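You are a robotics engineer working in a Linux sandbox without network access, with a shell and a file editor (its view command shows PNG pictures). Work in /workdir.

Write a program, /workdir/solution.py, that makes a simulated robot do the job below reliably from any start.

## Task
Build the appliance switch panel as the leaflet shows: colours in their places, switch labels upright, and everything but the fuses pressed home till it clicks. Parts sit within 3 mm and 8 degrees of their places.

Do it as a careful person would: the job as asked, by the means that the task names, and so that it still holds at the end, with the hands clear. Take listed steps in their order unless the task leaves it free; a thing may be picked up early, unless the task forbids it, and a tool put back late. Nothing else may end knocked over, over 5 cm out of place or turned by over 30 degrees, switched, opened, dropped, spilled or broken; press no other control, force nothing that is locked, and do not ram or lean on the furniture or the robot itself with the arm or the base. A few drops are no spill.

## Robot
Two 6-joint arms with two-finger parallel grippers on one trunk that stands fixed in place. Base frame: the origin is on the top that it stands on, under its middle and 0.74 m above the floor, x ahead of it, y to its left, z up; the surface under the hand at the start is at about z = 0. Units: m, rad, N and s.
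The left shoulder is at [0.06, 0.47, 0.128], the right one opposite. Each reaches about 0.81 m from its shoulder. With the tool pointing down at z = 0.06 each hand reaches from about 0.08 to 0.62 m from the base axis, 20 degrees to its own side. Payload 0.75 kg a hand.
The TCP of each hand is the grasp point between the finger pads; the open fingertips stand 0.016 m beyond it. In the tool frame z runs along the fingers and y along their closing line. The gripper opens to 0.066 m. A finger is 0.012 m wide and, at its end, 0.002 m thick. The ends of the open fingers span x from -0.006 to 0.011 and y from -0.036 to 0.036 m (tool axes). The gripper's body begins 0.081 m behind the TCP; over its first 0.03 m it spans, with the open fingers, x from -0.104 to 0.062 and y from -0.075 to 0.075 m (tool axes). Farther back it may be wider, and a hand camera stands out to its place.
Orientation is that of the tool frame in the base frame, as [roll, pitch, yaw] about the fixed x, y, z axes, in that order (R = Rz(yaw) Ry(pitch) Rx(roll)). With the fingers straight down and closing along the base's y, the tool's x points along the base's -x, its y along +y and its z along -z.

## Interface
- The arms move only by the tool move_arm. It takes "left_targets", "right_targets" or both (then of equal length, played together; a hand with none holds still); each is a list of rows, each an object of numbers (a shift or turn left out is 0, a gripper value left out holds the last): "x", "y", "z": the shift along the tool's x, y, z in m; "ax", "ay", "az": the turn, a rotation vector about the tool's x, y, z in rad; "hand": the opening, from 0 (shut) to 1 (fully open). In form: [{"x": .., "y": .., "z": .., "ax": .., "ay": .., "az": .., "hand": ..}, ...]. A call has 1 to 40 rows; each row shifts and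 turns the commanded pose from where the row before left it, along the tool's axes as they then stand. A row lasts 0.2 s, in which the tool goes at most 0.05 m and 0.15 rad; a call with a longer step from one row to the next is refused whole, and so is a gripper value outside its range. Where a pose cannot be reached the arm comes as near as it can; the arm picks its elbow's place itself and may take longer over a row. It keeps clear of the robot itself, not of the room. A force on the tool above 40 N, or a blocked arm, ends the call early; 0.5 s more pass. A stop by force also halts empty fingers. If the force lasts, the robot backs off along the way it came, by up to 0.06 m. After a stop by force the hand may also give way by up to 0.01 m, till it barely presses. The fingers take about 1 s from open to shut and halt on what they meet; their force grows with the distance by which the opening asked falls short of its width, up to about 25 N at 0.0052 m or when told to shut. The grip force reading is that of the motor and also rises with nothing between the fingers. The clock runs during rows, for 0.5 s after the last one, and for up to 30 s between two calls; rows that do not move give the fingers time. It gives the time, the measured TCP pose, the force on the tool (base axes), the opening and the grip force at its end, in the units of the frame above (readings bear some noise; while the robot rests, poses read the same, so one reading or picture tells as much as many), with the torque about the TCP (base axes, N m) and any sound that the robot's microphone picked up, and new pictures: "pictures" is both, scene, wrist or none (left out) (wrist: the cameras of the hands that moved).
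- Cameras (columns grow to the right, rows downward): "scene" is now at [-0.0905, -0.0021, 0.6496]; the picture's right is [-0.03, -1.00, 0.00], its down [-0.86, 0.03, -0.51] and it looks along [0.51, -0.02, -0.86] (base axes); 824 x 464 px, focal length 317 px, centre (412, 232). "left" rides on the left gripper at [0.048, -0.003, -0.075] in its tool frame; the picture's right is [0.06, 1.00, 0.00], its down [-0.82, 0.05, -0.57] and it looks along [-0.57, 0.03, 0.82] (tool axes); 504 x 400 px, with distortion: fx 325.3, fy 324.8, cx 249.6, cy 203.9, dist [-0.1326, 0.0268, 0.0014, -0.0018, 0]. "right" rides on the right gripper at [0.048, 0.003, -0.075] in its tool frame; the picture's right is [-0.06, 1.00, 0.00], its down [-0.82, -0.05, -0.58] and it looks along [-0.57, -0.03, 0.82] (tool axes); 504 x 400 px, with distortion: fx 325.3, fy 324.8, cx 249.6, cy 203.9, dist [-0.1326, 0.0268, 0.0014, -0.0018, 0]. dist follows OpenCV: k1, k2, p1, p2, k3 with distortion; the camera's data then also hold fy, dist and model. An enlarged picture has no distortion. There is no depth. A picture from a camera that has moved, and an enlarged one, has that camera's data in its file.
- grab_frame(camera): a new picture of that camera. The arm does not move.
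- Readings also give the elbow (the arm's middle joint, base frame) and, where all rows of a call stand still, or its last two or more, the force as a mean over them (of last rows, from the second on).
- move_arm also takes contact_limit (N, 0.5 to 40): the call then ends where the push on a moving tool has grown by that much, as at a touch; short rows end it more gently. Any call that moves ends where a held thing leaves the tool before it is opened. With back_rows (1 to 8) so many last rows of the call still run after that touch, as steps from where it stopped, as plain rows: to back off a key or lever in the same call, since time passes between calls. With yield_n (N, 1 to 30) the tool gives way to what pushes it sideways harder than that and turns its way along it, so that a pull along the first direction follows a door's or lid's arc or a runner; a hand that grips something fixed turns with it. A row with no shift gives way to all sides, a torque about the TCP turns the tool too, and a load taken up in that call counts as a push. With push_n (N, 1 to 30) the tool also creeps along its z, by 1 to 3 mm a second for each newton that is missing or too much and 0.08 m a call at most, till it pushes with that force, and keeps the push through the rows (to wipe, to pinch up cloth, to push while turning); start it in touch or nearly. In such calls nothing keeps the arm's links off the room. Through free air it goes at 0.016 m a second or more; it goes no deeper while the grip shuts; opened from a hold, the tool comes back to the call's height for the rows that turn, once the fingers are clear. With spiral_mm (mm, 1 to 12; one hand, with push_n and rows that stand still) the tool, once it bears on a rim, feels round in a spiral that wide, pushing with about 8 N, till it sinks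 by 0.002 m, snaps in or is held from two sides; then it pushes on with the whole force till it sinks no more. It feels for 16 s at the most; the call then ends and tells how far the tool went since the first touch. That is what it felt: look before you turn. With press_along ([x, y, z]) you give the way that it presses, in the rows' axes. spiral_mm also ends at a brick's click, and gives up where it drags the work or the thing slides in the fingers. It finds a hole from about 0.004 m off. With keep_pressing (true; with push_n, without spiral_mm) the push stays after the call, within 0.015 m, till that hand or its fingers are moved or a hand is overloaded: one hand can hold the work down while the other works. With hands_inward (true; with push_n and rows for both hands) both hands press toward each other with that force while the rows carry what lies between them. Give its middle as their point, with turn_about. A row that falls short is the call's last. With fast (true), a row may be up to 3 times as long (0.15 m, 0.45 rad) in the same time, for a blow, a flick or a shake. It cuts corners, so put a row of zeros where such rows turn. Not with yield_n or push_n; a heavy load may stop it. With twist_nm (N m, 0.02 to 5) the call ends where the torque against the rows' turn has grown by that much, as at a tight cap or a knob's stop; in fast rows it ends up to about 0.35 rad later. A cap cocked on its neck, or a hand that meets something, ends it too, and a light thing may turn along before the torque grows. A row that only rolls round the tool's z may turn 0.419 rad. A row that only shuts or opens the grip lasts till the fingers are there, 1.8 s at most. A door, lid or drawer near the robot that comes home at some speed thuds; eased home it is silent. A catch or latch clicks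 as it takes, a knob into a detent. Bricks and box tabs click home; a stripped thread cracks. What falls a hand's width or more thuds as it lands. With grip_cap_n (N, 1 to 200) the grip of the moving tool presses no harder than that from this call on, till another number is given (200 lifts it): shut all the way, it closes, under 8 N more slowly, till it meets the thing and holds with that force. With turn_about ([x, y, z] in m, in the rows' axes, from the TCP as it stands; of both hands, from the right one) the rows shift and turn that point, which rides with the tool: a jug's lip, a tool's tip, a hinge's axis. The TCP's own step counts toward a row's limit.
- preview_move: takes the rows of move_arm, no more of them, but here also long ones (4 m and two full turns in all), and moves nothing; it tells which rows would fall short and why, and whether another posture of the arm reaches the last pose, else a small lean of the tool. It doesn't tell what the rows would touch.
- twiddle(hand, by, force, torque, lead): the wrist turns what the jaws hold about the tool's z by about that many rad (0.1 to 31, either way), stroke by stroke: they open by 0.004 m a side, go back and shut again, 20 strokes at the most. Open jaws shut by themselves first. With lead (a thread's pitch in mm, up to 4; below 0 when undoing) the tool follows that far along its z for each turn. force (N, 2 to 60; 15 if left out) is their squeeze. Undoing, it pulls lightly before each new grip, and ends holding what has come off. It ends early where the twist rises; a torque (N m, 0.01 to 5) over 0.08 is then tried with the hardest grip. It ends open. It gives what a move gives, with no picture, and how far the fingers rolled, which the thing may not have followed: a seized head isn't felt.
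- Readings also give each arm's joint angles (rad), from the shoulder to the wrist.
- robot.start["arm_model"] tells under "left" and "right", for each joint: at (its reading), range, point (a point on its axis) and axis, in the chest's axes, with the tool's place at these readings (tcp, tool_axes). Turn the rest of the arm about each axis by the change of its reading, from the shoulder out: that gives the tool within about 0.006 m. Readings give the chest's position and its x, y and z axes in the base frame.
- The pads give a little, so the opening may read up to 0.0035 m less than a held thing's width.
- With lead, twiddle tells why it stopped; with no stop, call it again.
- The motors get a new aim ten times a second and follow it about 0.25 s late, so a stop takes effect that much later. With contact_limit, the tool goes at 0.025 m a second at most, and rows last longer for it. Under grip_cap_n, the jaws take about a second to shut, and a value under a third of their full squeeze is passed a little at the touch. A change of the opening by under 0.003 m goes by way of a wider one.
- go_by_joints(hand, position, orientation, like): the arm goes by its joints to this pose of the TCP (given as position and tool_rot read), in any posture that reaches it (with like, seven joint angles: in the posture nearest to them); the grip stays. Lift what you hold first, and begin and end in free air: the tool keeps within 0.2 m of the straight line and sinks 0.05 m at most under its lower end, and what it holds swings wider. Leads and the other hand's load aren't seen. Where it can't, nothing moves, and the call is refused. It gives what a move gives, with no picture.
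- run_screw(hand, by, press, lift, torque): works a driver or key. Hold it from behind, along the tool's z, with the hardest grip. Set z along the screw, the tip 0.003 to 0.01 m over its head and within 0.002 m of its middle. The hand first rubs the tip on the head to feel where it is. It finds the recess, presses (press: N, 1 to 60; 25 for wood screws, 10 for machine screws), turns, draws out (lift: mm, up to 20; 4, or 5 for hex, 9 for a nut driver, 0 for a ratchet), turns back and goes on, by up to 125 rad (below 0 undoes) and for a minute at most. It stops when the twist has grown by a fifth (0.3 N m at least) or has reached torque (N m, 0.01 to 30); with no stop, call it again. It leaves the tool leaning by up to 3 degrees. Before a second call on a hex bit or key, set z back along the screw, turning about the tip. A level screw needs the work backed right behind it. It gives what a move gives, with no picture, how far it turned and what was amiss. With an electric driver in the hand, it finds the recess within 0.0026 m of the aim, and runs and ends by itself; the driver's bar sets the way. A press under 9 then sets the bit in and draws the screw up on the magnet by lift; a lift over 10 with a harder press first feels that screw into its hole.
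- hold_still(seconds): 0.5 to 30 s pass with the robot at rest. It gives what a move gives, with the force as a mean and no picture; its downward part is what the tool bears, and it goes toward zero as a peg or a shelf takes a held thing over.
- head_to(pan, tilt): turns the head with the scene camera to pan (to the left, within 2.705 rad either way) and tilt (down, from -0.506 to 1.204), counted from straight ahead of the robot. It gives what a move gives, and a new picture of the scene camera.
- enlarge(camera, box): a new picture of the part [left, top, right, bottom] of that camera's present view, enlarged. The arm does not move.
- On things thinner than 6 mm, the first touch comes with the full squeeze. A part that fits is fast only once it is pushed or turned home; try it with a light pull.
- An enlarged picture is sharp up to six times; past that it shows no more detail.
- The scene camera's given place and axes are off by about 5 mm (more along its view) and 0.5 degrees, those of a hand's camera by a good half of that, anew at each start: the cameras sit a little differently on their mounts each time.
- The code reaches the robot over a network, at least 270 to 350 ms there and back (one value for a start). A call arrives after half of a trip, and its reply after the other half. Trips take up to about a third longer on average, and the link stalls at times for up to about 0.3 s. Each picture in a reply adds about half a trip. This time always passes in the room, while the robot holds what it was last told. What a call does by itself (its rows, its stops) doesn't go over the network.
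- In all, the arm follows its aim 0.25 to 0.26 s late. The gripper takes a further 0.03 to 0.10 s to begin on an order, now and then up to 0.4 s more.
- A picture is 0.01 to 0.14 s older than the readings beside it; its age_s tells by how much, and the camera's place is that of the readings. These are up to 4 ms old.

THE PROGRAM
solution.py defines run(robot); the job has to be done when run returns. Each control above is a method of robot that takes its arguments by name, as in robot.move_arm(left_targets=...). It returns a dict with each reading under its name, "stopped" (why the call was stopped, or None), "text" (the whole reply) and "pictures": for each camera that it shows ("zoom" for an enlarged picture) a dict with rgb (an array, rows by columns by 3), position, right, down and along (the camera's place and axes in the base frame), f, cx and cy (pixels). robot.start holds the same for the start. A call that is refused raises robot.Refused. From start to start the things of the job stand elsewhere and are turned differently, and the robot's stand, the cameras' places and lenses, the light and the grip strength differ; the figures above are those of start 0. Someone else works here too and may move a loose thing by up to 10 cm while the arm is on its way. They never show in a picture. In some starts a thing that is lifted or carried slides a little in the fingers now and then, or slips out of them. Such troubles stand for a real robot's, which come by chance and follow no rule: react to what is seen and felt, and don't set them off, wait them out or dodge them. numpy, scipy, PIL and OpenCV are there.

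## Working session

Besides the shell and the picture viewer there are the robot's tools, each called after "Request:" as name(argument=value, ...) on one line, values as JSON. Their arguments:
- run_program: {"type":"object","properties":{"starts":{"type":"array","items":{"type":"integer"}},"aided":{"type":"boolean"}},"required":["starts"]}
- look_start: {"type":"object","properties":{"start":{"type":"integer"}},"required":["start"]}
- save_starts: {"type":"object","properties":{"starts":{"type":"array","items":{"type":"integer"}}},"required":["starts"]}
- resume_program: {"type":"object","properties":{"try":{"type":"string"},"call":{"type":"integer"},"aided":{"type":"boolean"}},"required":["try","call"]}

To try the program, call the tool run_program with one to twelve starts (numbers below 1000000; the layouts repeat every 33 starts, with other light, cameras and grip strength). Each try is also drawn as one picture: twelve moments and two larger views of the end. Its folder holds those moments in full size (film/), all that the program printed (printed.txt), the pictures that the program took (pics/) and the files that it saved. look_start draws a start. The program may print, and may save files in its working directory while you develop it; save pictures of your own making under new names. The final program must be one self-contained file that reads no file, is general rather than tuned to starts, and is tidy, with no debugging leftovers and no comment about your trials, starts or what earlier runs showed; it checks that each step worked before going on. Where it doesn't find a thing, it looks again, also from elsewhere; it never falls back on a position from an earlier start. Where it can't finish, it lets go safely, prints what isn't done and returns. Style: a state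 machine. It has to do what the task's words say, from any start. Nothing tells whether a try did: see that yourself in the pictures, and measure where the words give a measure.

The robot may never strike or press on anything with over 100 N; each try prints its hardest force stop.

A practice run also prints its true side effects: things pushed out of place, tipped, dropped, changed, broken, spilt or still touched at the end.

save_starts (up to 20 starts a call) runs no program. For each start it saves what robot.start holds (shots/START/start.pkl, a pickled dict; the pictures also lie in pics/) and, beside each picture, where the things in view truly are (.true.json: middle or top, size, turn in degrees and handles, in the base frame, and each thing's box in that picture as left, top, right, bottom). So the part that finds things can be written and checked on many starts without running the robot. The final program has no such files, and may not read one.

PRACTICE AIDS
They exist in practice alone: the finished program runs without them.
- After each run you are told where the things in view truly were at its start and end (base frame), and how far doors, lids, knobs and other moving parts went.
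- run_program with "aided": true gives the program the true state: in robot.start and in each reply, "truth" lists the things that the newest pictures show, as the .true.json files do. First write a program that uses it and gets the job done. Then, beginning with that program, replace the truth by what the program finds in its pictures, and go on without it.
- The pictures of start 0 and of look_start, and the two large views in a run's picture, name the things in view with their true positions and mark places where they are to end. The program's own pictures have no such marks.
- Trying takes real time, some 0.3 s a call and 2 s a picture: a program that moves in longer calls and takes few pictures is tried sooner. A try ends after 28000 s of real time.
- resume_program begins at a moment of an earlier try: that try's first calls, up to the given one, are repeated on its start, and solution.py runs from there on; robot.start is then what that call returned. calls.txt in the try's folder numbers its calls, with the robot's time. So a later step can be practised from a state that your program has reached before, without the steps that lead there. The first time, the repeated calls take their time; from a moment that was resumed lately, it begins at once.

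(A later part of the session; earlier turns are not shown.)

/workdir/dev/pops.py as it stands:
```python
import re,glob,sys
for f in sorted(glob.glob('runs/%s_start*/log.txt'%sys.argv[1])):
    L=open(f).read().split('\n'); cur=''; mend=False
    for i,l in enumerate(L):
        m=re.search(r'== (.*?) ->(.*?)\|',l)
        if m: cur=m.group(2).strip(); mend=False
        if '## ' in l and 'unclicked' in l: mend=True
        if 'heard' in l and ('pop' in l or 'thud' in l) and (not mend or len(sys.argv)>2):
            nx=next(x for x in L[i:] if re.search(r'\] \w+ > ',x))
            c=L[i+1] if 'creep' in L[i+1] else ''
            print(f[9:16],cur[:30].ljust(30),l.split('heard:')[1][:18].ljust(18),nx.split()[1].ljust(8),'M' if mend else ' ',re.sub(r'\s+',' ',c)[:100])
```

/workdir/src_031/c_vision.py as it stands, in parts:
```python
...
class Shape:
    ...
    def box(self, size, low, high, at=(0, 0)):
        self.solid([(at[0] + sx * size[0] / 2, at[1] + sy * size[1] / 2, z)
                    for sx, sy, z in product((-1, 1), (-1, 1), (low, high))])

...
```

```bash
cd /workdir; for k in 66 71 81; do echo "=== $k"; grep -vE "creep|  rel|ramp|held" runs/034_start$k/log.txt | tail -22 | cut -c1-230; done
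```

```text
=== 66
[638]   fit fuse None 0.00 [17.4 -6.6  0.  -0.   0.  -0. ]
[638]   fit fuse None 0.00 [-10.1  -8.4   0.    0.    0.   -0. ]
[641]   fit cap black 0.89 [ 1.2  0.3 -0.2  0.  -0.   0.4]
[648]   fit cap black 0.89 [ 0.2  0.3  0.1  0.  -0.   1.1]
[650]   fit cap black 0.90 [0.  0.1 0.1 0.  0.  0.9]
[650]   fit cap black 0.88 [-1.2 -0.3  0.2  0.   0.  -3.9]
[657]   fit fuse brown 0.00 [20.9 -7.8 -0.  -0.   0.   0. ]
[657]   fit fuse brown 0.00 [-10.   -8.2   0.    0.    0.    0. ]
[657]   fit fuse brown 0.00 [20.9 -7.8 -0.  -0.   0.   0. ]
[657]   fit fuse brown 0.00 [-10.   -8.2   0.    0.    0.    0. ]
[660]   fit fuse brown 0.00 [ 1.7  6.6 -0.1  0.  -0.  -0.3]
[660]   fit fuse brown 0.00 [ 1.7  6.6 -0.1  0.  -0.  -0.3]
[668]   fit cap black 0.93 [ 0.3  1.7 -0.4 -0.  -0.   0.2]
[669]   fit cap black 0.91 [-0.3 -1.3 -0.   0.  -0.  -1.5]
[680]   fit fuse black 0.09 [15.9 -2.  -0.   0.   0.   0. ]
[680]   fit fuse black 0.55 [52.6 -6.9 -0.  -0.  -0.  -0. ]
[680]   fit fuse black 0.55 [52.6 -6.9 -0.  -0.  -0.  -0. ]
[682]   fit fuse black 0.63 [  83.5 -148.1   -0.1    0.    -0.    -0. ]
[682]   fit fuse black 0.63 [  83.5 -148.1   -0.1    0.    -0.    -0. ]
[685] search > plan 5 parts, missing [('fuse', 'brown')], clutter [[681.0, -547.0]] (9s)
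[685] plan > finish  
[686] finish > None  
=== 71
[317]   fit cap black 0.92 [ 1.5  0.5 -0.3  0.  -0.   0.1]
[320]   fit cap black 0.90 [ 0.3  0.2 -0.2  0.1 -0.   0.3]
[320]   fit fuse black 0.68 [ 0.1 -1.1 -0.   0.  -0.  -0. ]
[324]   fit barrel green 0.79 [ 1.   1.7 -0.2 -0.  -0.   0.1]
[327]   fit fuse cover white 0.96 [ 0.1 -0.2  0.3 -0.  -0.   0. ]
[328]   fit cap black 0.89 [-0.1  0.  -0.2  0.  -0.  -0.1]
[329]   fit fuse None 0.66 [-0.3 -0.1 -0.   0.   0.   0. ]
[329]   fit fuse black 0.76 [-0.4  1.2 -0.1  0.   0.  -0.1]
[332]   fit barrel orange 0.79 [ 0.6  0.  -0.2 -0.  -0.   1.1]
[333]   fit barrel green 0.82 [-0.6 -1.7  0.2 -0.   0.   3.6]
[338]   fit cap black 0.90 [-0.  -0.1 -0.1  0.  -0.   0.2]
[338]   fit cap black 0.89 [-2.4  0.1  0.  -0.   0.   0.3]
[339]   fit switch cover white 0.97 [ 0.6  0.3 -0.4 -0.  -0.1 -0.1]
[344]   fit barrel yellow 0.81 [ 0.1 -0.   0.2 -0.  -0.  -0.4]
[349]   fit cap black 0.94 [-1.1  4.8 -0.1  0.  -0.   0.1]
[350]   fit fuse red 0.80 [-0.2 -0.1 -0.1  0.  -0.   0.3]
[350]   fit cap black 0.91 [ 0.1 -5.4  0.1 -0.  -0.  -1.2]
[352]   fit barrel blue 0.82 [-0.9  0.4  0.4  0.   0.1 -0.4]
[363]   fit switch green 0.84 [ 5.  -5.5  0.8  0.1  0.  35.4]
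[363] search > plan 15 parts, missing [], clutter [[679.0, -622.0]] (7s)
[363] plan > finish  
[364] finish > None  
=== 81
[353] plan > search  
[354]   fit fuse red 0.88 [-1.6  2.3  0.1 -0.   0.   0.1]
[360]   fit switch cover white 0.97 [-0.4  1.3  0.7  0.1 -0.   0.2]
[363]   fit barrel yellow 0.82 [-0.1  0.3 -0.  -0.  -0.  -1.2]
[367]   fit cap black 0.90 [ 0.1  0.2 -0.1  0.1  0.  -4.6]
[368]   fit cap black 0.91 [ 0.2  0.4 -0.3 -0.  -0.  -0.1]
[368]   fit cap black 0.90 [ 0.2  0.4 -0.1 -0.   0.   0.2]
[368]   fit fuse None 0.80 [ 0.4  0.7 -0.  -0.  -0.1  0. ]
[373]   fit barrel orange 0.83 [-0.9  0.4 -0.1 -0.  -0.   0. ]
[374]   fit barrel blue 0.83 [ 4.5 -1.9 -0.  -0.  -0.  -0.4]
[376]   fit cap black 0.89 [-0.9  0.3 -0.3  0.1 -0.  -2.6]
[377]   fit cap black 0.89 [ 1.  -0.5 -0.3 -0.  -0.  -1. ]
[379]   fit fuse brown 0.68 [ 0.  -0.  -0.2  0.   0.  -1.3]
[383]   fit barrel orange 0.48 [-0.7 -0.5 -0.  -0.   0.   3. ]
[388]   fit fuse brown 0.83 [-0.2 -0.2 -0.1  0.  -0.  -0.1]
[391]   fit fuse red 0.72 [ 1.3 -2.3  0.3  0.   0.  -0.1]
[393]   fit barrel green 0.84 [ 0.1  0.3  0.5 -0.   0.   0.2]
[397]   fit fuse cover white 0.91 [-0.4 -0.1 -0.3  0.1  0.  -0. ]
[398]   fit fuse cover white 0.86 [ 0.1  0.4 -0.1  0.   0.1 -0. ]
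[404] search > plan 13 parts, missing [('switch', 'yellow'), ('barrel', 'orange')], clutter [[658.0, -594.0]] (8s)
[404] plan > finish  
[405] finish > None  
```

```bash
cd /workdir && python3 dev/pops.py 034 | cut -c1-190 | head -50; grep -c "## EXC" runs/034*/log.txt | tr '\n' ' '; grep -h "## push cap" runs/034*/log.txt | awk '{print $(NF-2)}' | sort | uniq -c
```

```text
start69 black cap for place 3           snap, pop         press      
start72 green barrel for place 3        pop               press      
start72 yellow barrel for place 4       snap, pop         press      
start77 black cap for place 1           pop               press      
runs/034_start66/log.txt:0 runs/034_start69/log.txt:0 runs/034_start70/log.txt:0 runs/034_start71/log.txt:0 runs/034_start72/log.txt:0 runs/034_start73/log.txt:0 runs/034_start76/log.txt:0 runs/034_start77/log.txt:0 runs/034_start79/log.txt:0 runs/034_start81/log.txt:0 runs/034_start82/log.txt:0 runs/034_start84/log.txt:0      28 S1P0
      1 S1P1
      2 S3P0
```

```bash
cd /workdir && for k in 66 71 81 73 84; do echo "=== $k"; grep -E "\] (plan|survey|search|approach > (plan|withdraw)|grasp > withdraw|put_aside|set_down|bring > (put|with)|align > (put|with))|thud" runs/034_start$k/log.txt | grep -vE "missing \[\], " | tail -16 | cut -c1-210; done
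```

```text
=== 66
[364] plan > approach == yellow barrel -> yellow barrel for place 4 | left tilt 25 yaw -45>-60 open 36 cost 0.8 at [332. 129.  -1.] elb 2.05 1.17 
[400] plan > approach == white switch cover -> white switch cover | right tilt 10 yaw 76>90 open 66 cost 0.2 at [ 551. -238.    1.] elb 1.21 1.26 
[440] plan > approach == white fuse cover -> white fuse cover | right tilt 20 yaw 102>90 open 66 cost 0.7 at [ 315. -304.   -1.] elb 2.32 1.20 
[479] plan > approach == brown fuse -> brown fuse for place 1 | right tilt 25 yaw 15>60 open 25 cost 2.3 at [ 561. -361.    0.] elb 1.73 1.11 
[507] plan > approach == black fuse -> black fuse for place 2 | right tilt 20 yaw 75>45 open 25 cost 2.0 at [ 281. -432.   -0.] elb 2.56 1.15 
[536] plan > approach == brown fuse -> brown fuse for place 3 | right tilt 15 yaw 60>45 open 25 cost 1.3 at [ 331. -118.    0.] elb 1.86 1.19 
[538] approach > withdraw  
[546] survey > search 5 parts, missing [('fuse', 'brown')], clutter [[681.0, -547.0]] 
[549] search > plan 5 parts, missing [('fuse', 'brown')], clutter [[681.0, -547.0]] 
[549] plan > approach == red fuse -> red fuse for place 4 | right tilt 10 yaw -0>45 open 25 cost 1.0 at [ 544. -425.    0.] elb 1.58 1.23 
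[583] survey > plan 4 parts, missing [('fuse', 'brown')], clutter [[681.0, -547.0]] 
[583] plan > search  
[634] search > plan 5 parts, missing [('fuse', 'brown')], clutter [[681.0, -547.0]] (9s)
[634] plan > search  
[685] search > plan 5 parts, missing [('fuse', 'brown')], clutter [[681.0, -547.0]] (9s)
[685] plan > finish  
=== 71
[36] plan > approach == grey switch yoke -> grey switch yoke | right tilt 25 yaw 89>89 open 61 cost 1.7 at [286. 133.  14.] elb 0.89 1.94 
[77] plan > approach == grey fuse yoke -> grey fuse yoke | right tilt 35 yaw 89>89 open 61 cost 2.9 at [366. 132.  14.] elb 0.84 1.83 
[117] plan > approach == orange switch -> orange switch for place 1 | left tilt 20 yaw 15>-91 open 47 cost 0.7 at [193. 266.  -1.] elb 2.47 1.15 
[153] plan > approach == blue switch -> blue switch for place 2 | left tilt 25 yaw -57>-91 open 47 cost 1.0 at [470.  25.  -1.] elb 1.22 1.08 
[191] plan > approach == green switch -> green switch for place 3 | left tilt 30 yaw -51>-91 open 47 cost 1.8 at [659. 261.  -2.] elb 1.02 1.01 
[193] approach > withdraw  
[201] plan > approach == yellow switch -> bench [ 0.1 -0.1] | left tilt 0 yaw 45>-180 open 37 cost 3.3 at [395. 258.  -1.] elb 1.85 0.97 
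[214] set_down > withdraw  
[224] plan > approach == yellow switch -> yellow switch for place 4 | right tilt 5 yaw 91>89 open 47 cost 0.0 at [130. -75.  -0.] elb 1.88 1.80 
[262] plan > search  
[264] search > plan 14 parts, missing [('switch', 'green')], clutter [[679.0, -622.0]] 
[264] plan > search  
[314] search > plan 14 parts, missing [('switch', 'green')], clutter [[679.0, -622.0]] (7s)
[314] plan > search  
[363] plan > finish  
=== 81
[36] plan > approach == grey switch yoke -> grey switch yoke | left tilt 10 yaw -89>-89 open 61 cost 0.8 at [232. 186.  14.] elb 2.22 1.12 
[73] plan > approach == grey fuse yoke -> grey fuse yoke | left tilt 20 yaw -89>-89 open 61 cost 1.3 at [312. 186.  14.] elb 2.14 1.15 
[110] plan > approach == orange switch -> orange switch for place 1 | left tilt 5 yaw 113>-89 open 47 cost 0.4 at [489. 159.   0.] elb 1.03 1.26 
[112] approach > withdraw  
[120] plan > approach == blue switch -> blue switch for place 2 | right tilt 5 yaw -172>91 open 47 cost 0.4 at [ 296. -272.   -0.] elb 2.15 1.46 
[162] plan > approach == green switch -> green switch for place 3 | left tilt 14 yaw -124>-89 open 47 cost 0.6 at [224. 361.  -1.] elb 2.56 1.13 
[202] plan > approach == yellow switch -> yellow switch for place 4 | right tilt 5 yaw -79>91 open 47 cost 0.2 at [ 449. -142.   -1.] elb 1.22 1.72 
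[254] survey > search 15 parts, missing [('switch', 'yellow')], clutter [[658.0, -593.0]] 
[257] search > plan 15 parts, missing [('switch', 'yellow')], clutter [[658.0, -593.0]] 
[257] plan > approach == orange switch -> orange switch for place 1 | left tilt 5 yaw 109>-89 open 47 cost 0.3 at [505. 219.  -0.] elb 1.18 1.26 
[302] survey > plan 14 parts, missing [('switch', 'yellow')], clutter [[658.0, -594.0]] 
[302] plan > search  
[353] search > plan 13 parts, missing [('switch', 'yellow'), ('barrel', 'orange')], clutter [[658.0, -594.0]] (7s)
[353] plan > search  
[404] search > plan 13 parts, missing [('switch', 'yellow'), ('barrel', 'orange')], clutter [[658.0, -594.0]] (8s)
[404] plan > finish  
=== 73
[799] approach > withdraw  
[807] survey > search 4 parts, missing [('fuse', 'red')], clutter [[680.0, -549.0]] 
[810] search > plan 4 parts, missing [('fuse', 'red')], clutter [[680.0, -549.0]] 
[810] plan > search  
[862] search > plan 5 parts, missing [('fuse', 'red')], clutter [[680.0, -549.0]] (10s)
[862] plan > search  
[913] search > plan 6 parts, missing [('fuse', 'red')], clutter [[680.0, -549.0]] (10s)
[913] plan > approach == None fuse -> red fuse for place 4 | right tilt 10 yaw 75>45 open 25 cost 1.0 at [131. -54.  -0.] elb 1.88 1.24 
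[916] approach > withdraw  
[924] survey > search 4 parts, missing [('fuse', 'red')], clutter [[680.0, -549.0]] 
[927] search > plan 4 parts, missing [('fuse', 'red')], clutter [[680.0, -549.0]] 
[927] plan > search  
[979] search > plan 4 parts, missing [('fuse', 'red')], clutter [[680.0, -549.0]] (9s)
[979] plan > search  
[1030] search > plan 4 parts, missing [('fuse', 'red')], clutter [[680.0, -549.0]] (10s)
[1030] plan > finish  
=== 84
[1399] plan > search  
[1415] plan > approach == brown fuse -> brown fuse for place 3 | right tilt 15 yaw 30>45 open 25 cost 1.4 at [246. -29.  -0.] elb 1.65 1.18 
[1417] approach > withdraw  
[1425] survey > search 6 parts, missing [('fuse', 'brown')], clutter [[684.0, -546.0]] 
[1428] search > plan 6 parts, missing [('fuse', 'brown')], clutter [[684.0, -546.0]] 
[1428] plan > search  
[1480] search > plan 6 parts, missing [('fuse', 'brown')], clutter [[684.0, -546.0]] (10s)
[1480] plan > search  
[1496] plan > approach == brown fuse -> brown fuse for place 3 | right tilt 15 yaw 30>45 open 25 cost 1.4 at [246. -28.  -0.] elb 1.65 1.18 
[1498] approach > withdraw  
[1506] survey > search 6 parts, missing [('fuse', 'brown')], clutter [[684.0, -546.0]] 
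[1509] search > plan 6 parts, missing [('fuse', 'brown')], clutter [[684.0, -546.0]] 
[1509] plan > search  
[1561] search > plan 6 parts, missing [('fuse', 'brown')], clutter [[684.0, -546.0]] (10s)
[1561] plan > search  
[1577] plan > finish  
```

```bash
cd /workdir && cat src/f_finder.py; cat dev/sf.py | head -40
```

```text
# ---------------------------------------------------------------- finding loose parts in a picture

TINTS = {"table": (0, 0), "plain": (-0.19, 0.28), "blue": (-0.61, 0.73), "green": (-0.85, -0.27),
         "yellow": (0.0, -1.0), "orange": (0.58, -0.58), "red": (0.9, 0.07), "brown": (0.19, -0.1)}
TINT = {name: index for index, name in enumerate(TINTS)}
BENCH = np.array([(-0.03, -0.70), (0.76, 0.58)])
GOOD = 0.6


def on_bench(points):
    return ((points[..., :2] > BENCH[0]) & (points[..., :2] < BENCH[1])).all(-1)


def rest_poses(kind, fallen):
    """The ways in which a part may lie with its middle over the origin."""
    if fallen:
        return []
    return [np.eye(4)] + ([pose(EZ * RACK_TOP * MM)] if kind in YOKES else [])


class Finder:
    """Finds parts in one view by their colour against the table's, and by their edges."""

    def __init__(self, view, fixtures, hiding=()):
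        self.view, self.blockers = view, [(shape, frame, 1 * MM) for shape, frame in hiding]
        width, height = view.size
        grid = np.mgrid[0:height + 8:8, 0:width + 8:8][::-1].transpose(1, 2, 0)
        bench = on_bench(view.on_level(grid.reshape(-1, 2), 0.0)).reshape(grid.shape[:2])
        self.hidden = view.outline(hiding, 2)
        self.free = bench.repeat(8, 0).repeat(8, 1)[:height, :width] & ~view.outline(fixtures, 3) & ~grown(self.hidden, 1)
        logs = np.log(view.soft + 6)
        sample = logs[::3, ::3][self.free[::3, ::3]] if self.free[::3, ::3].sum() > 300 else logs.reshape(-1, 3)
        self.light = logs[..., 1] - np.median(sample[:, 1])
        self.chroma = logs[..., ::2] - logs[..., 1:2] - np.median(sample[:, ::2] - sample[:, 1:2], axis=0)
        self.tint = np.argmin([((self.chroma - np.float32(tint)) ** 2).sum(2) for tint in TINTS.values()], axis=0)
        self.tint[(self.tint == TINT["table"]) & (self.light < -1.1)] = TINT["plain"]
        self.tint[(self.tint == TINT["brown"]) & (self.light > -0.15)] = TINT["table"]

    def visible(self, part):
        """The share of a part that this view should show."""
        points = carry(part.frame, part.kind.corners)
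        pixels = self.view.project(points)
        inside = self.view.inside(pixels) & ((points - self.view.eye) @ self.view.frame[:3, 2] > 0.02)
        u, v = pixels[inside].astype(int).T
        return (~self.hidden[v, u]).sum() / len(points)

    def fuse_colour(self, frame):
        axis = carry(frame, np.outer(np.linspace(10, 27, 18) * MM, EZ))
        sight = unit(self.view.eye - axis[0])
        facing = unit(sight - frame[:3, 2] * (sight @ frame[:3, 2]))
        side = np.cross(frame[:3, 2], facing)
        pixels = self.view.project(np.vstack([axis + (4.5 * facing + k * side) * MM for k in (-2, 0, 2)]))
        u, v = np.round(pixels[self.view.inside(pixels)]).astype(int).T
        u, v = u[~self.hidden[v, u]], v[~self.hidden[v, u]]
        if len(u) < 9 or norm(pixels[17] - pixels[0]) < 7:
            return None
        darker = self.light[v, u] <= np.percentile(self.light[v, u], 60)
        red = np.median(self.chroma[v, u, 0][darker])
        return "red" if red > 0.45 else "brown" if red > 0.12 else "black" if red < 0.07 else None

    def judge(self, kind, colour, fit, view, window):
        """A part for this fit, scored by its edges and by how well its colour fills its outline."""
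        inside = view.outline([(kind.shape, fit.frame)])
        seen = ~self.hidden[window]
        core, halo = grown(inside, -1) & seen, grown(inside, 4) & ~grown(inside, 2) & seen & self.free[window]
        if core.sum() < 12 or fit.count < 12:
            return Part(kind, colour, fit.frame)
        match, light = self.tint[window] == TINT.get(colour, TINT["plain"]), self.light[window]
        if kind is FUSE:
            match = (self.tint[window] == TINT["plain"]) & (light > -0.5)
        elif kind is CAP:
            match = match & (light < -0.2)
        elif kind.long:
            match = match & ((light > 0.15) == (kind in COVERS))
        wanted = 0.15 if kind is FUSE else 0.45 if kind.long else 0.7
        fill, spill = min(match[core].mean() / wanted, 1), match[halo].sum() / (halo.sum() + 10)
        colour = self.fuse_colour(fit.frame) if kind is FUSE else colour
        return Part(kind, colour, fit.frame, fit.share * fill * (1 - 0.7 * spill))

    def fit(self, kind, colour, starts, reach, lift=1 * MM, tip=0.3 * DEG):
        """The best part near these frames; reach, lift and tip tell how far off they may be."""
        middle = carry(starts[0], kind.centre)
        scale = self.view.scale(middle)
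        view, window = self.view.crop(self.view.project(middle)[0], (norm(kind.size) * 0.7 + reach) * scale + 12)
        tried = sorted(((*slide(view, kind.shape, start, self.blockers, max(reach * scale, 4)), start)
                        for start in starts), key=lambda t: -t[0])
        parts = []
        for _, slid, start in tried[:3]:
            middle = carry(start, kind.centre)
            frame = shifted(start, view.on_level(view.project(carry(slid, kind.centre)), middle[2])[0] - middle)
            fit = refine([view], kind.shape, frame, belief((0.02, 0.02, lift), (tip, tip, 10 * DEG)), None, self.blockers)
            parts.append(self.judge(kind, colour, fit, view, window))
        return max(parts, key=lambda part: part.score)

    def claim(self, part):
        self.free &= ~self.view.outline([(part.kind.shape, part.frame)], 3)

    def blobs(self):
        """Patches that aren't table and aren't accounted for, the largest first: area, tint and pixels."""
        found = []
        for name in list(TINTS)[1:]:
            mask = grown(grown((self.tint == TINT[name]) & self.free, -1), 1)
            count, labels, stats, middles = cv2.connectedComponentsWithStats(mask.astype(np.uint8))
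            for k in range(1, count):
                left, top, width, height, size = stats[k]
                area = size / self.view.scale(self.view.on_level(middles[k], 0.02)[0]) ** 2 / MM ** 2
                if area > 25:
                    rows, columns = np.nonzero(labels[top:top + height, left:left + width] == k)
                    found.append((area, name, np.column_stack([columns + left, rows + top])))
        return sorted(found, key=lambda blob: -blob[0])

    def clutter(self):
        """Blocks that stand for the larger blobs which no part explains."""
        blocks = []
        for area, tint, pixels in self.blobs():
            if area > 250 and tint != "brown":
                height = min(1.1 * math.sqrt(area), 70)
                middle, size, yaw = cv2.minAreaRect(np.float32(self.view.on_level(pixels, height / 2 * MM)[:, :2] / MM))
                if min(size) > 9:
                    blocks.append((block_shape(size, 0, height), flat_pose(*np.array(middle) * MM, 0, yaw * DEG)))
        return blocks

    def explain(self, area, tint, pixels, wanted, fallen):
        """The best of the wanted parts for a blob."""
        if tint in CIRCUITS:
            options = [(SWITCH, tint), (BARREL, tint)] if area > 150 else []
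        else:
            options = [(FUSE, None)] if area < 1200 else []
            options += [(CAP, "black")] if 100 < area < 3000 and tint == "plain" else []
            options += [(kind, "grey" if kind in YOKES else "white") for kind in YOKES + COVERS
                        if 1500 < area < 25000 and tint == "plain"]
        parts = []
        for kind, colour in options:
            if not any(count > 0 and k in kind.alike() and colour in (c, None) for (k, c), count in wanted.items()):
                continue
            for rest in rest_poses(kind, fallen):
                spots = self.view.on_level(pixels, carry(rest, kind.centre)[2])
                x, y, _ = spots.mean(0)
                reach = np.ptp(spots, axis=0).max() * 0.25 + (16 if kind is FUSE else 6) * MM
                yaws = kind.turns(5 * DEG if kind.long else 15 * DEG) if lean(rest) < 0.1 else np.arange(24) * 15 * DEG
                parts.append(self.fit(kind, colour, [flat_pose(x, y, 0, yaw) @ rest for yaw in yaws], reach))
        return max(parts, key=lambda part: part.score, default=None)

    def find(self, known, wanted):
        """The known parts that are still there or out of view, and those of the wanted that are new."""
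        parts = []
        for part in known:
            visible = self.visible(part)
            seen = self.fit(part.kind, part.colour, [part.frame], 8 * MM) if visible > 0.3 else None
            if seen and seen.score > GOOD - 0.1 and visible > 0.7:
                part.frame, part.colour = seen.frame, part.colour or seen.colour
            elif visible > 0.7:
                continue
            parts.append(part)
            self.claim(part)
        wanted = wanted - Counter((part.kind, part.colour) for part in parts)
        for fallen in (False, False, True):
            for area, tint, pixels in self.blobs():
                if self.free[pixels[:, 1], pixels[:, 0]].mean() > 0.9:
                    part = self.explain(area, tint, pixels, wanted, fallen)
                    if part and part.score > GOOD and all(norm(part.middle() - p.middle()) > 9 * MM for p in parts):
                        parts.append(part)
                        wanted[part.kind, part.colour] -= 1
                        self.claim(part)
        return parts
exec(open('/workdir/dev/vt.py').read())
# sf.py RUN mode(p=pics,f=fits,c=cropped fits) scale n...
run,mode,k=sys.argv[1],sys.argv[2],float(sys.argv[3]); ns=[int(a) for a in sys.argv[4:]]
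showpics(run,ns,k) if mode=='p' else showfits(loadfits(run),ns,k,mode=='c')
```

```bash
cd /workdir && grep -E "^\[(53[6-9]|54[0-9]|58[0-3])\]" runs/034_start66/log.txt | cut -c1-200; echo; grep -E "^\[(19[1-9]|20[01]|36[0-4])\]" runs/034_start71/log.txt | cut -c1-200; echo;  grep -E "^\[(20[2-9]|2[1-5][0-9])\]" runs/034_start81/log.txt | cut -c1-220 | head -60; echo; grep -E "^\[(141[5-7]|149[6-8])\]" runs/034_start84/log.txt | cut -c1-200; grep -nE "brown fuse ->" runs/034_start84/log.txt | cut -c1-150 | head -20
```

```text
[536] survey > plan 6 parts, missing [], clutter [[681.0, -547.0]] 
[536] plan > approach == brown fuse -> brown fuse for place 3 | right tilt 15 yaw 60>45 open 25 cost 1.3 at [ 331. -118.    0.] elb 1.86 1.19 
[538]   fit fuse brown 0.00 [ 0.3 -0.3  0.3  0.5  0.3 -0.6]
[538] approach > withdraw  
[539] withdraw > audit  
[539] audit > survey  
[546] survey > search 5 parts, missing [('fuse', 'brown')], clutter [[681.0, -547.0]] 
[549] search > plan 5 parts, missing [('fuse', 'brown')], clutter [[681.0, -547.0]] 
[549] plan > approach == red fuse -> red fuse for place 4 | right tilt 10 yaw -0>45 open 25 cost 1.0 at [ 544. -425.    0.] elb 1.58 1.23 
[583] survey > plan 4 parts, missing [('fuse', 'brown')], clutter [[681.0, -547.0]] 
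[583] plan > search  

[191] survey > plan 16 parts, missing [], clutter [[679.0, -622.0]] 
[191] plan > approach == green switch -> green switch for place 3 | left tilt 30 yaw -51>-91 open 47 cost 1.8 at [659. 261.  -2.] elb 1.02 1.01 
[193]   fit switch green 0.00 [  6.4 -30.1  -0.   -0.    0.    2.5]
[193] approach > withdraw  
[194] withdraw > audit  
[194] audit > survey  
[201] survey > plan 16 parts, missing [], clutter [[679.0, -622.0]] 
[201] plan > approach == yellow switch -> bench [ 0.1 -0.1] | left tilt 0 yaw 45>-180 open 37 cost 3.3 at [395. 258.  -1.] elb 1.85 0.97 
[363]   fit switch green 0.84 [ 5.  -5.5  0.8  0.1  0.  35.4]
[363] search > plan 15 parts, missing [], clutter [[679.0, -622.0]] (7s)
[363] plan > finish  
[364] finish > None  

[202] survey > plan 16 parts, missing [], clutter [[663.0, -596.0]] 
[202] plan > approach == yellow switch -> yellow switch for place 4 | right tilt 5 yaw -79>91 open 47 cost 0.2 at [ 449. -142.   -1.] elb 1.22 1.72 
[204]   fit switch yellow 0.71 [-1.6 -0.7 -0.4 -0.2  0.3  0.2]
[205]   fit switch yellow 0.69 [-0.5  0.1  0.1 -0.1  0.1  0. ]
[205] approach > grasp  
[209]   held True 0.66 0.67 0.67 [-0.6  0.1 -0.  -0.4  0.5 -0.1]
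[209] grasp > bring opening 31.0 held [ 1.4  0.1  0.5 -0.4  0.8 -0.1] 
[211]   held True 0.42 0.53 0.67 [-5.5  0.2  3.8 -0.1 -9.3 -0.3]
[211]   rel 0.42 0.53 0.67 | 0.79 [-1.   5.  42.8  9.3  0.1  0.7] F [1. 0. 2.]
[211] bring > align  
[212]   rel 0.59 0.64 0.64 | 0.80 [ 1.3  0.4 31.1  0.4 -0.2 -0.2] F [-2. -5. -2.]
[212] align > insert  
[213]   creep [-1.3 -0.4 -4. ]  > [-1.1  0.  -4.4] rel [ 0.1  0.3 26.7  0. ] F [0. 0. 2.]
[214]   creep [-0.1 -0.3 -4. ]  > [-0.2  0.2 -4.3] rel [-0.2  0.5 22.3  0.1] F [1. 0. 2.]
[215]   creep [ 0.2 -0.5 -4. ]  > [-0.2  0.7 -1.9] rel [-0.3  1.2 20.5  0.1] F [0. 0. 7.]
[216]   creep [ 0.3 -1.2 -4. ]  > [-0.2  0.8 -0.3] rel [-0.4  2.  20.1  0.1] F [-1.  1.  9.]
[217]   creep [ 0.4 -2.  -4. ] rub 1.0 > [ 0.1  0.3 -1.3] rel [-0.2  2.4 18.8  0. ] F [-2.  0.  8.]
[218]   creep [ 0. -0. -4.]  > [ 0.1  0.4 -0.1] rel [-0.1  2.9 18.7  0.2] F [-4. -0.  9.]
[219]   creep [ 0. -0. -4.] rub 1.0 > [ 0.1  1.6 -1.2] rel [ 0.1  4.8 17.4 -0.1] F [-1.  0.  7.]
[220]   creep [-0. -0. -4.]  > [ 0.2  0.9 -0.3] rel [ 0.3  5.7 17.1  0. ] F [-0.  3. 10.]
[221]   creep [-0. -0. -4.] rub 1.0 > [-0.3  1.8 -1.3] rel [-0.   7.8 15.9 -0. ] F [-0.  3. 10.]
[222]   creep [ 0. -0. -4.]  > [ 0.2  1.  -0.4] rel [ 0.2  8.9 15.5 -0. ] F [-2.  2. 10.]
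[223]   creep [-0. -0. -4.] rub 1.0 > [-0.2  1.6 -1.2] rel [ 0.  10.8 14.3 -0.1] F [-0.  4. 10.]
[224]   held True 0.41 0.44 0.70 [13.3  0.4 -3.3 -0.7 22.6  0.5]
[224]   rel 0.41 0.44 0.70 | 0.79 [ -0.   -2.2  17.9 -20.    0.2  -0.9] F [-1.  4.  9.]
[224] insert > release  
[225] release > press  
[233]   creep [-0. -0. -1.] rub 1.0 > [-0.   1.  -0.8] F [-0.  0.  6.]
[234]   creep [-0. -0. -1.] rub 1.5 > [-0.2  1.4 -0.6] F [2. 1. 7.]
[235]   creep [-0. -0. -1.] rub 2.0 > [ 0.1  1.4 -1.1] F [2. 4. 4.]
[236]   creep [-0. -0. -1.] rub 2.5 > [-0.7  2.  -1.3] F [0. 1. 4.]
[241]   ramp 5.5,2.3,18.7/-1,1 5.6,2.3,18.9/2,1 6.1,2.4,18.5/4,2 6.1,2.8,18.2/4,4 6.0,2.9,18.1/2,3 6.0,3.2,17.9/4,5 6.7,3.5,17.1/2,7 7.7,4.3,16.5/3,7 8.8,4.8,15.3/4,5 10.1,6.2,14.0/1,3 10.3,6.2,13.6/1,6 10.5,6.5,13.6/-2,
[241]   ## push switch -45 r tilt 3 elb 1.64 owed 1 steps 13 S0P0 push 9.0
[244] press > inspect  
[246] inspect > withdraw share 0.23 [-0.2 -0.8 -0.   2.2 -0.5 -1.1] 
[247] withdraw > audit  
[247] audit > survey  
[254] survey > search 15 parts, missing [('switch', 'yellow')], clutter [[658.0, -593.0]] 
[255]   fit fuse red 0.85 [ 1.1 -0.7  0.1  0.   0.   0.1]
[257] search > plan 15 parts, missing [('switch', 'yellow')], clutter [[658.0, -593.0]] 
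[257] plan > approach == orange switch -> orange switch for place 1 | left tilt 5 yaw 109>-89 open 47 cost 0.3 at [505. 219.  -0.] elb 1.18 1.26 

[1415]   fit fuse brown 0.78 [ 1.8  4.1 -0.1  0.  -0.   0.1]
[1415] search > plan 8 parts, missing [], clutter [[684.0, -546.0]] 
[1415] plan > approach == brown fuse -> brown fuse for place 3 | right tilt 15 yaw 30>45 open 25 cost 1.4 at [246. -29.  -0.] elb 1.65 1.18 
[1417]   fit fuse brown 0.00 [ 1.1 -1.9  1.8 -0.3 -0.3  0.7]
[1417] approach > withdraw  
[1496]   fit fuse brown 0.76 [ 1.8  4.2 -0.1  0.  -0.   0.1]
[1496] search > plan 7 parts, missing [], clutter [[684.0, -546.0]] 
[1496] plan > approach == brown fuse -> brown fuse for place 3 | right tilt 15 yaw 30>45 open 25 cost 1.4 at [246. -28.  -0.] elb 1.65 1.18 
[1498]   fit fuse brown 0.00 [ 0.4 -2.1  1.8 -0.3 -0.2  0.3]
[1498] approach > withdraw  
336:[495] plan > approach == brown fuse -> brown fuse for place 1 | right tilt 25 yaw -0>60 open 25 cost 2.3 at [ 457. -454.    1.] elb 2.20 1.10 
432:[605] plan > approach == brown fuse -> brown fuse for place 3 | right tilt 15 yaw 30>45 open 25 cost 1.4 at [246. -29.  -0.] elb 1.65 1.18 
491:[686] plan > approach == brown fuse -> brown fuse for place 3 | right tilt 15 yaw 30>45 open 25 cost 1.4 at [246. -29.  -0.] elb 1.66 1.18 
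556:[767] plan > approach == brown fuse -> brown fuse for place 3 | right tilt 15 yaw 30>45 open 25 cost 1.4 at [246. -29.  -0.] elb 1.65 1.18 
627:[848] plan > approach == brown fuse -> brown fuse for place 3 | right tilt 15 yaw 30>45 open 25 cost 1.4 at [246. -29.  -0.] elb 1.65 1.18 
688:[929] plan > approach == brown fuse -> brown fuse for place 3 | right tilt 15 yaw 30>45 open 25 cost 1.4 at [246. -29.  -0.] elb 1.66 1.18 
749:[1010] plan > approach == brown fuse -> brown fuse for place 3 | right tilt 15 yaw 30>45 open 25 cost 1.4 at [246. -29.  -0.] elb 1.65 1.18 
816:[1091] plan > approach == brown fuse -> brown fuse for place 3 | right tilt 15 yaw 30>45 open 25 cost 1.4 at [246. -28.  -0.] elb 1.65 1.18 
883:[1172] plan > approach == brown fuse -> brown fuse for place 3 | right tilt 15 yaw 30>45 open 25 cost 1.4 at [246. -29.  -0.] elb 1.65 1.18 
952:[1253] plan > approach == brown fuse -> brown fuse for place 3 | right tilt 15 yaw 30>45 open 25 cost 1.4 at [246. -29.  -0.] elb 1.65 1.18 
1015:[1334] plan > approach == brown fuse -> brown fuse for place 3 | right tilt 15 yaw 30>45 open 25 cost 1.4 at [246. -29.  -0.] elb 1.65 1.18 
1084:[1415] plan > approach == brown fuse -> brown fuse for place 3 | right tilt 15 yaw 30>45 open 25 cost 1.4 at [246. -29.  -0.] elb 1.65 1.18 
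1147:[1496] plan > approach == brown fuse -> brown fuse for place 3 | right tilt 15 yaw 30>45 open 25 cost 1.4 at [246. -28.  -0.] elb 1.65 1.18 
```

```bash
cd /workdir && n=$(grep -m1 "red fuse ->" runs/034_start73/log.txt | sed 's/\[\([0-9]*\)\].*/\1/'); awk -F'[][]' -v n=$n '$2>=n && $2<=n+90' runs/034_start73/log.txt | cut -c1-200 | head -70; python3 dev/sf.py 034_start66 f 1.0 538; cp dev/m.png dev/m1.png; python3 dev/sf.py 034_start84 f 1.0 1417 1498;  python3 -c "
import cv2,numpy as np
a=cv2.imread('dev/m1.png');b=cv2.imread('dev/m.png');print(a.shape,b.shape)"
```

```text
[594] survey > plan 5 parts, missing [], clutter [[680.0, -549.0]] 
[594] plan > approach == red fuse -> red fuse for place 4 | right tilt 10 yaw 45>45 open 25 cost 1.0 at [ 390. -179.    0.] elb 1.79 1.24 
[596]   fit fuse red 0.83 [ 0.3 -0.  -1.   0.1 -0.2  0.2]
[597]   fit fuse red 0.81 [ 0.1  0.1  0.3 -0.  -0.2  0.2]
[597] approach > grasp  
[601]   held True 0.73 0.73 [-0.  -0.3 -0.   0.1  0.2 -0. ]
[601] grasp > bring opening 8.5 held [ 1.5 -0.3  0.7  0.1  0.7 -0. ] 
[602]   rel 0.79 0.84 | 0.78 [ 1.1  1.2 49.1  0.3  0.  -0. ] F [0. 1. 2.]
[602] bring > align  
[603]   rel 0.76 0.84 | 0.81 [-0.3 -1.1 34.7  0.   0.2  0.1] F [1. 1. 3.]
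[603] align > insert  
[604]   creep [ 0.3  1.1 -4. ]  > [ 0.2  0.8 -2.9] rel [-0.1 -0.3 31.8  0.1] F [1. 0. 3.]
[605]   creep [ 0.1  0.3 -4. ]  > [ 0.7  1.  -4.8] rel [ 0.6  0.7 27.   0.1] F [2. 1. 1.]
[606]   creep [-0.6 -0.7 -2. ]  > [-0.1  0.4 -1.5] rel [ 0.6  1.2 25.5  0.1] F [2. 1. 2.]
[607]   creep [-0.6 -1.2 -2. ]  > [-0.7 -1.3 -2.5] rel [-0.2 -0.2 23.   0. ] F [1. 1. 2.]
[608]   creep [ 0.2  0.2 -2. ]  > [-0.2  0.2 -2.4] rel [-0.3  0.1 20.6  0. ] F [2. 0. 2.]
[609]   creep [ 0. -0. -2.]  > [-0.1 -0.1 -2.8] rel [-0.4 -0.  17.8  0. ] F [2. 1. 3.]
[610]   held True 0.67 0.74 0.79 [ -3.5   0.2   4.6   0.9 -25.8   0.5]
[610]   rel 0.67 0.74 0.79 | 0.80 [  2.6   3.3  13.3  17.8 -18.6  -0.7] F [2. 2. 2.]
[611]   creep [ 0.   0.  26.7]  > [-1.1 -0.  23.6] rel [ 1.3  3.2 36.9 -0.9] F [ 0.  1. -2.]
[611] insert > align  
[611] align > put_aside  
[611] put_aside > set_down  
[612]   held True 0.37 0.70 0.71 [-1.2 -0.2 -0.5  0.1  0.5  0.1]
[614]   creep [-0. -0. -5.]  > [ 0.2 -1.4 -4.9] F [-1. -1.  2.]
[615]   creep [-0. -0. -5.]  > [-0.1 -0.9 -5.4] F [1. 1. 1.]
[615] set_down > withdraw  
[617] withdraw > audit  
[617] audit > survey  
[624] survey > search 4 parts, missing [('fuse', 'red')], clutter [[680.0, -549.0]] 
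[627] search > plan 4 parts, missing [('fuse', 'red')], clutter [[680.0, -549.0]] 
[627] plan > search  
[632]   fit fuse black 0.00 [ 6. 17. -0.  0. -0. -0.]
[632]   fit fuse black 0.00 [-8.7 -6.6  0.  -0.  -0.1 -0. ]
[632]   fit fuse black 0.00 [ 6.6 -7.1  0.  -0.  -0.1 -0. ]
[632]   fit fuse brown 0.00 [-11.5  -8.6   0.    0.   -0.   -0. ]
[632]   fit fuse black 0.00 [ 6. 17. -0.  0. -0. -0.]
[632]   fit fuse black 0.00 [-8.7 -6.6  0.  -0.  -0.1 -0. ]
[632]   fit fuse black 0.00 [ 6.6 -7.1  0.  -0.  -0.1 -0. ]
[632]   fit fuse brown 0.00 [-11.5  -8.6   0.    0.   -0.   -0. ]
[635]   fit fuse red 0.11 [-2.  -1.5 -0.1  0.  -0.   0. ]
[635]   fit fuse red 0.11 [ 2.6 12.5 -0.1  0.  -0.   0. ]
[635]   fit fuse red 0.16 [ -4.1 -16.7  -0.   -0.   -0.1   0. ]
[635]   fit fuse red 0.11 [-2.  -1.5 -0.1  0.  -0.   0. ]
[635]   fit fuse red 0.11 [ 2.6 12.5 -0.1  0.  -0.   0. ]
[635]   fit fuse red 0.16 [ -4.1 -16.7  -0.   -0.   -0.1   0. ]
[636]   fit fuse None 0.60 [-7.3 -5.6 -0.  -0.  -0.  -0. ]
[642]   fit cap black 0.90 [-1.3  4.  -0.   0.  -0.   0. ]
[644]   fit cap black 0.83 [-0.1  1.5 -0.3  0.  -0.  -0.2]
[644]   fit fuse None 0.00 [ 1.1 24.6 -0.   0.   0.   0. ]
[644]   fit fuse black 0.44 [ 5.7 -7.5 -0.   0.  -0.   0.7]
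[644]   fit fuse None 0.00 [ 1.1 24.6 -0.   0.   0.   0. ]
[644]   fit fuse black 0.44 [ 5.7 -7.5 -0.   0.  -0.   0.7]
[652]   fit cap black 0.91 [-1.3  3.3 -0.1  0.  -0.   0. ]
[653]   fit cap black 0.88 [-2.5  3.1  0.2  0.  -0.   0.2]
[654]   fit cap black 0.84 [-1.9  1.3  0.2  0.   0.  -0. ]
[674]   fit fuse black 0.44 [80.5 92.9  0.1  0.   0.   0. ]
[674]   fit fuse black 0.44 [80.5 92.9  0.1  0.   0.   0. ]
[676]   fit fuse black 0.53 [  86.2 -101.4   -0.1   -0.     0.     0.1]
[676]   fit fuse black 0.53 [  86.2 -101.4   -0.1   -0.     0.     0.1]
[679] search > plan 5 parts, missing [('fuse', 'red')], clutter [[680.0, -549.0]] (10s)
[679] plan > approach == None fuse -> red fuse for place 4 | right tilt 10 yaw 75>90 open 25 cost 1.0 at [128. -54.  -0.] elb 1.88 1.20 
[682]   fit fuse red 0.02 [  5.3 -12.2   0.1  -0.1  -0.3  -0. ]
[682] approach > withdraw  
[683] withdraw > audit  
[683] audit > survey  
(400, 504, 3) (400, 1008, 3)
```

```bash
cd /workdir && python3 dev/sf.py 034_start66 f 1.0 538; cp dev/m.png dev/m1.png; python3 dev/sf.py 034_start84 f 1.0 1417; cp dev/m.png dev/m2.png; python3 dev/sf.py 034_start73 f 1.0 610; cp dev/m.png dev/m3.png; python3 dev/sf.py 034_start81 f 1.0 209 211 212 224; cp dev/m.png dev/m4.png;  python3 -c "
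import cv2,numpy as np
a=[cv2.imread('dev/m%d.png'%k) for k in (1,2,3,4)];print([x.shape for x in a])
cv2.imwrite('dev/m.png',np.hstack(a[:2]))"; sed -n 1,200p dev/vt.py | cut -c1-240 | grep -n "^def "
```

```text
[(400, 504, 3), (400, 504, 3), (400, 504, 3), (400, 2016, 3)]
4:def loadpic(run,n):
8:def camframe(p):
10:def loadview(run,n):
12:def overlay(view,items,k=2,crop=False,text=''):
27:def sheet(ims,out='/workdir/dev/m.png',W=1800):
35:def fitdims(mk,D,keys,views,frames,trust=None,reaches=(4,3,2,2,1.5,1.5,1.5),sig=2.0,blockers=None):
59:def loadlog(run): return pickle.load(open(glob.glob(f'/workdir/runs/{run}*/log.pkl')[0],'rb'))
60:def rpose(d,a): return pose(d[a+'_position'],Rotation.from_euler('xyz',d[a+'_tool_rot']).as_matrix())
61:def rjoints(d,a): return np.array(d[a+'_joint angles'])[[0,1,3,4,5,6]]*([-1,1,1,-1,1,-1] if a=='left' else 1)
63:def runpics(run):
77:def fview(f,e,cam):
79:def scat(x,y,c=None,title='',w=300,h=260):
88:def grav(sh,q):
95:def rundir(run): return sorted(glob.glob(f'/workdir/runs/{run}*'))[0]
96:def unflat(o):
102:def loadfits(run):
106:def pview(d,name,meta,frame):
108:def fitview(f,i=0): return pview(f['dir'],*f['views'][i])
109:def fitblockers(f):
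111:def showfits(F,ns,k=1,crop=False,W=2020):
121:def showpics(run,ns,k=1,W=2020):
128:def aims_of(L,a,start):
137:def bigview(s,run='009'):
142:def things(s): return json.load(open(f'/workdir/shots/{s}/pics/000_scene.true.json'))['things']
```

View /workdir/dev/m.png

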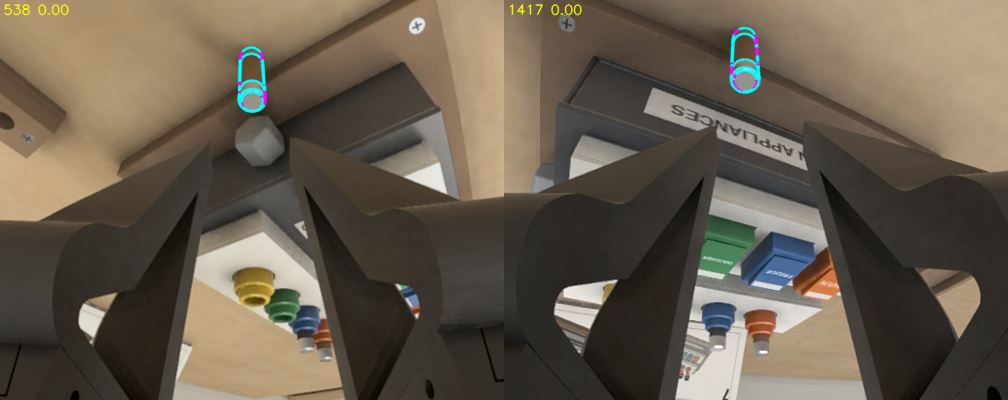

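View /workdir/dev/m3.png

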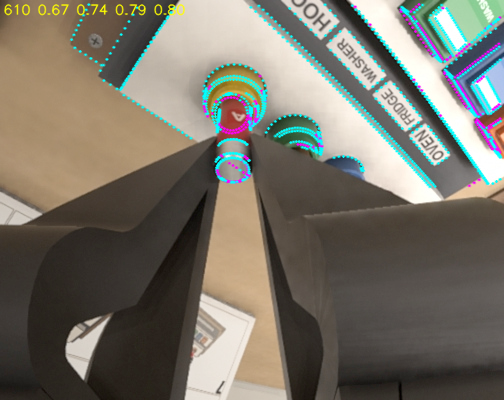

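View /workdir/dev/m4.png

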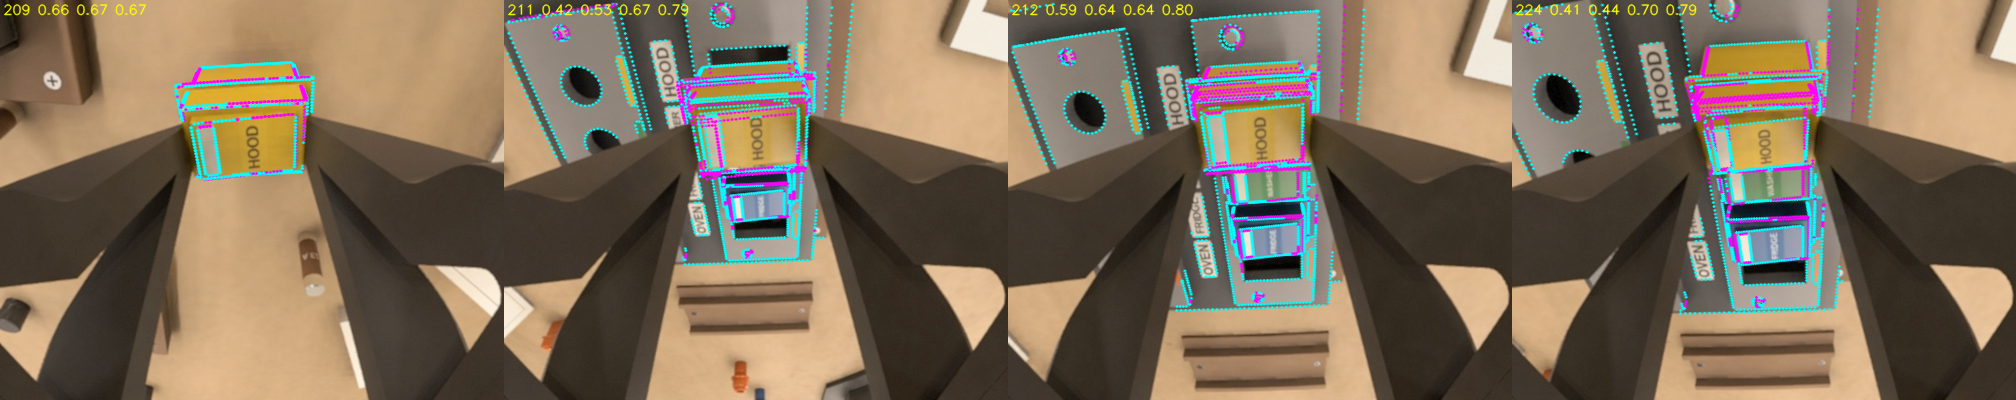

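```bash
cd /workdir && sed -n 95,127p dev/vt.py | cut -c1-260; python3 - <<'E'
import cv2,numpy as np,glob
def crop(run,n,box,k=3):
    f=glob.glob(f'runs/{run}/p{n:04d}_*.jpg')[0]; im=cv2.imread(f)[box[1]:box[3],box[0]:box[2]]
    im=cv2.resize(im,None,fx=k,fy=k,interpolation=cv2.INTER_CUBIC); cv2.putText(im,str(n),(4,16),0,.6,(0,255,255),2); return im
a=np.hstack([crop('034_start73',n,(185,50,285,200),3.3) for n in (601,602,603,610,612,613)])
b=np.hstack([crop('034_start81',n,(165,30,330,190),2.4) for n in (209,211,212,224,246)])
W=max(a.shape[1],b.shape[1]); pad=lambda x:np.pad(x,((0,0),(0,W-x.shape[1]),(0,0)))
cv2.imwrite('dev/m.png',np.vstack([pad(a),pad(b)]))
E
```

```text
def rundir(run): return sorted(glob.glob(f'/workdir/runs/{run}*'))[0]
def unflat(o):
    if isinstance(o,tuple) and len(o)==2 and isinstance(o[0],str) and o[0]=='SHAPE':
        s=Shape(1); s.__dict__.update(o[1]); return s
    if isinstance(o,(list,tuple)): return type(o)(unflat(x) for x in o)
    if isinstance(o,dict): return {k:unflat(v) for k,v in o.items()}
    return o
def loadfits(run):
    d=rundir(run); F=unflat(pickle.load(open(d+'/fits.pkl','rb')))
    for f in F: f['dir']=d
    return F
def pview(d,name,meta,frame):
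    p=dict(meta); p['rgb']=np.array(Image.open(glob.glob(f'{d}/p{name}.*')[0]).convert('RGB')); v=View(p,frame); v.name=name; return v
def fitview(f,i=0): return pview(f['dir'],*f['views'][i])
def fitblockers(f):
    a=f['a']; return f['k'].get('blockers',a[3] if len(a)>3 else ())
def showfits(F,ns,k=1,crop=False,W=2020):
    ims=[]
    for n in ns:
        fs=[f for f in F if f['n']==n]
        for name in dict.fromkeys(f['views'][0][0] for f in fs):
            g=[f for f in fs if f['views'][0][0]==name]; v=fitview(g[0]); items=[]
            for f in g:
                to=v.frame@inverse(f['views'][0][2]); items.append((f['shape'],to@f['frame'],[(s,to@p,m) for s,p,m in fitblockers(f)]))
            ims.append(overlay(v,items,k,crop,f"{n} "+' '.join('%.2f'%f['share'] for f in g)))
    sheet(ims,W=W)
def showpics(run,ns,k=1,W=2020):
    ims=[]
    for n in ns:
        for f in sorted(glob.glob(f'{rundir(run)}/p{n:04d}_*')):
            im=cv2.resize(np.array(Image.open(f).convert('RGB')),None,fx=k,fy=k,interpolation=cv2.INTER_CUBIC); im=(255*(im/255.)**0.8).astype(np.uint8)
            cv2.putText(im,str(n),(3,14),0,.5,(255,255,0),1,cv2.LINE_AA); ims.append(im)
    sheet(ims,W=W)
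```

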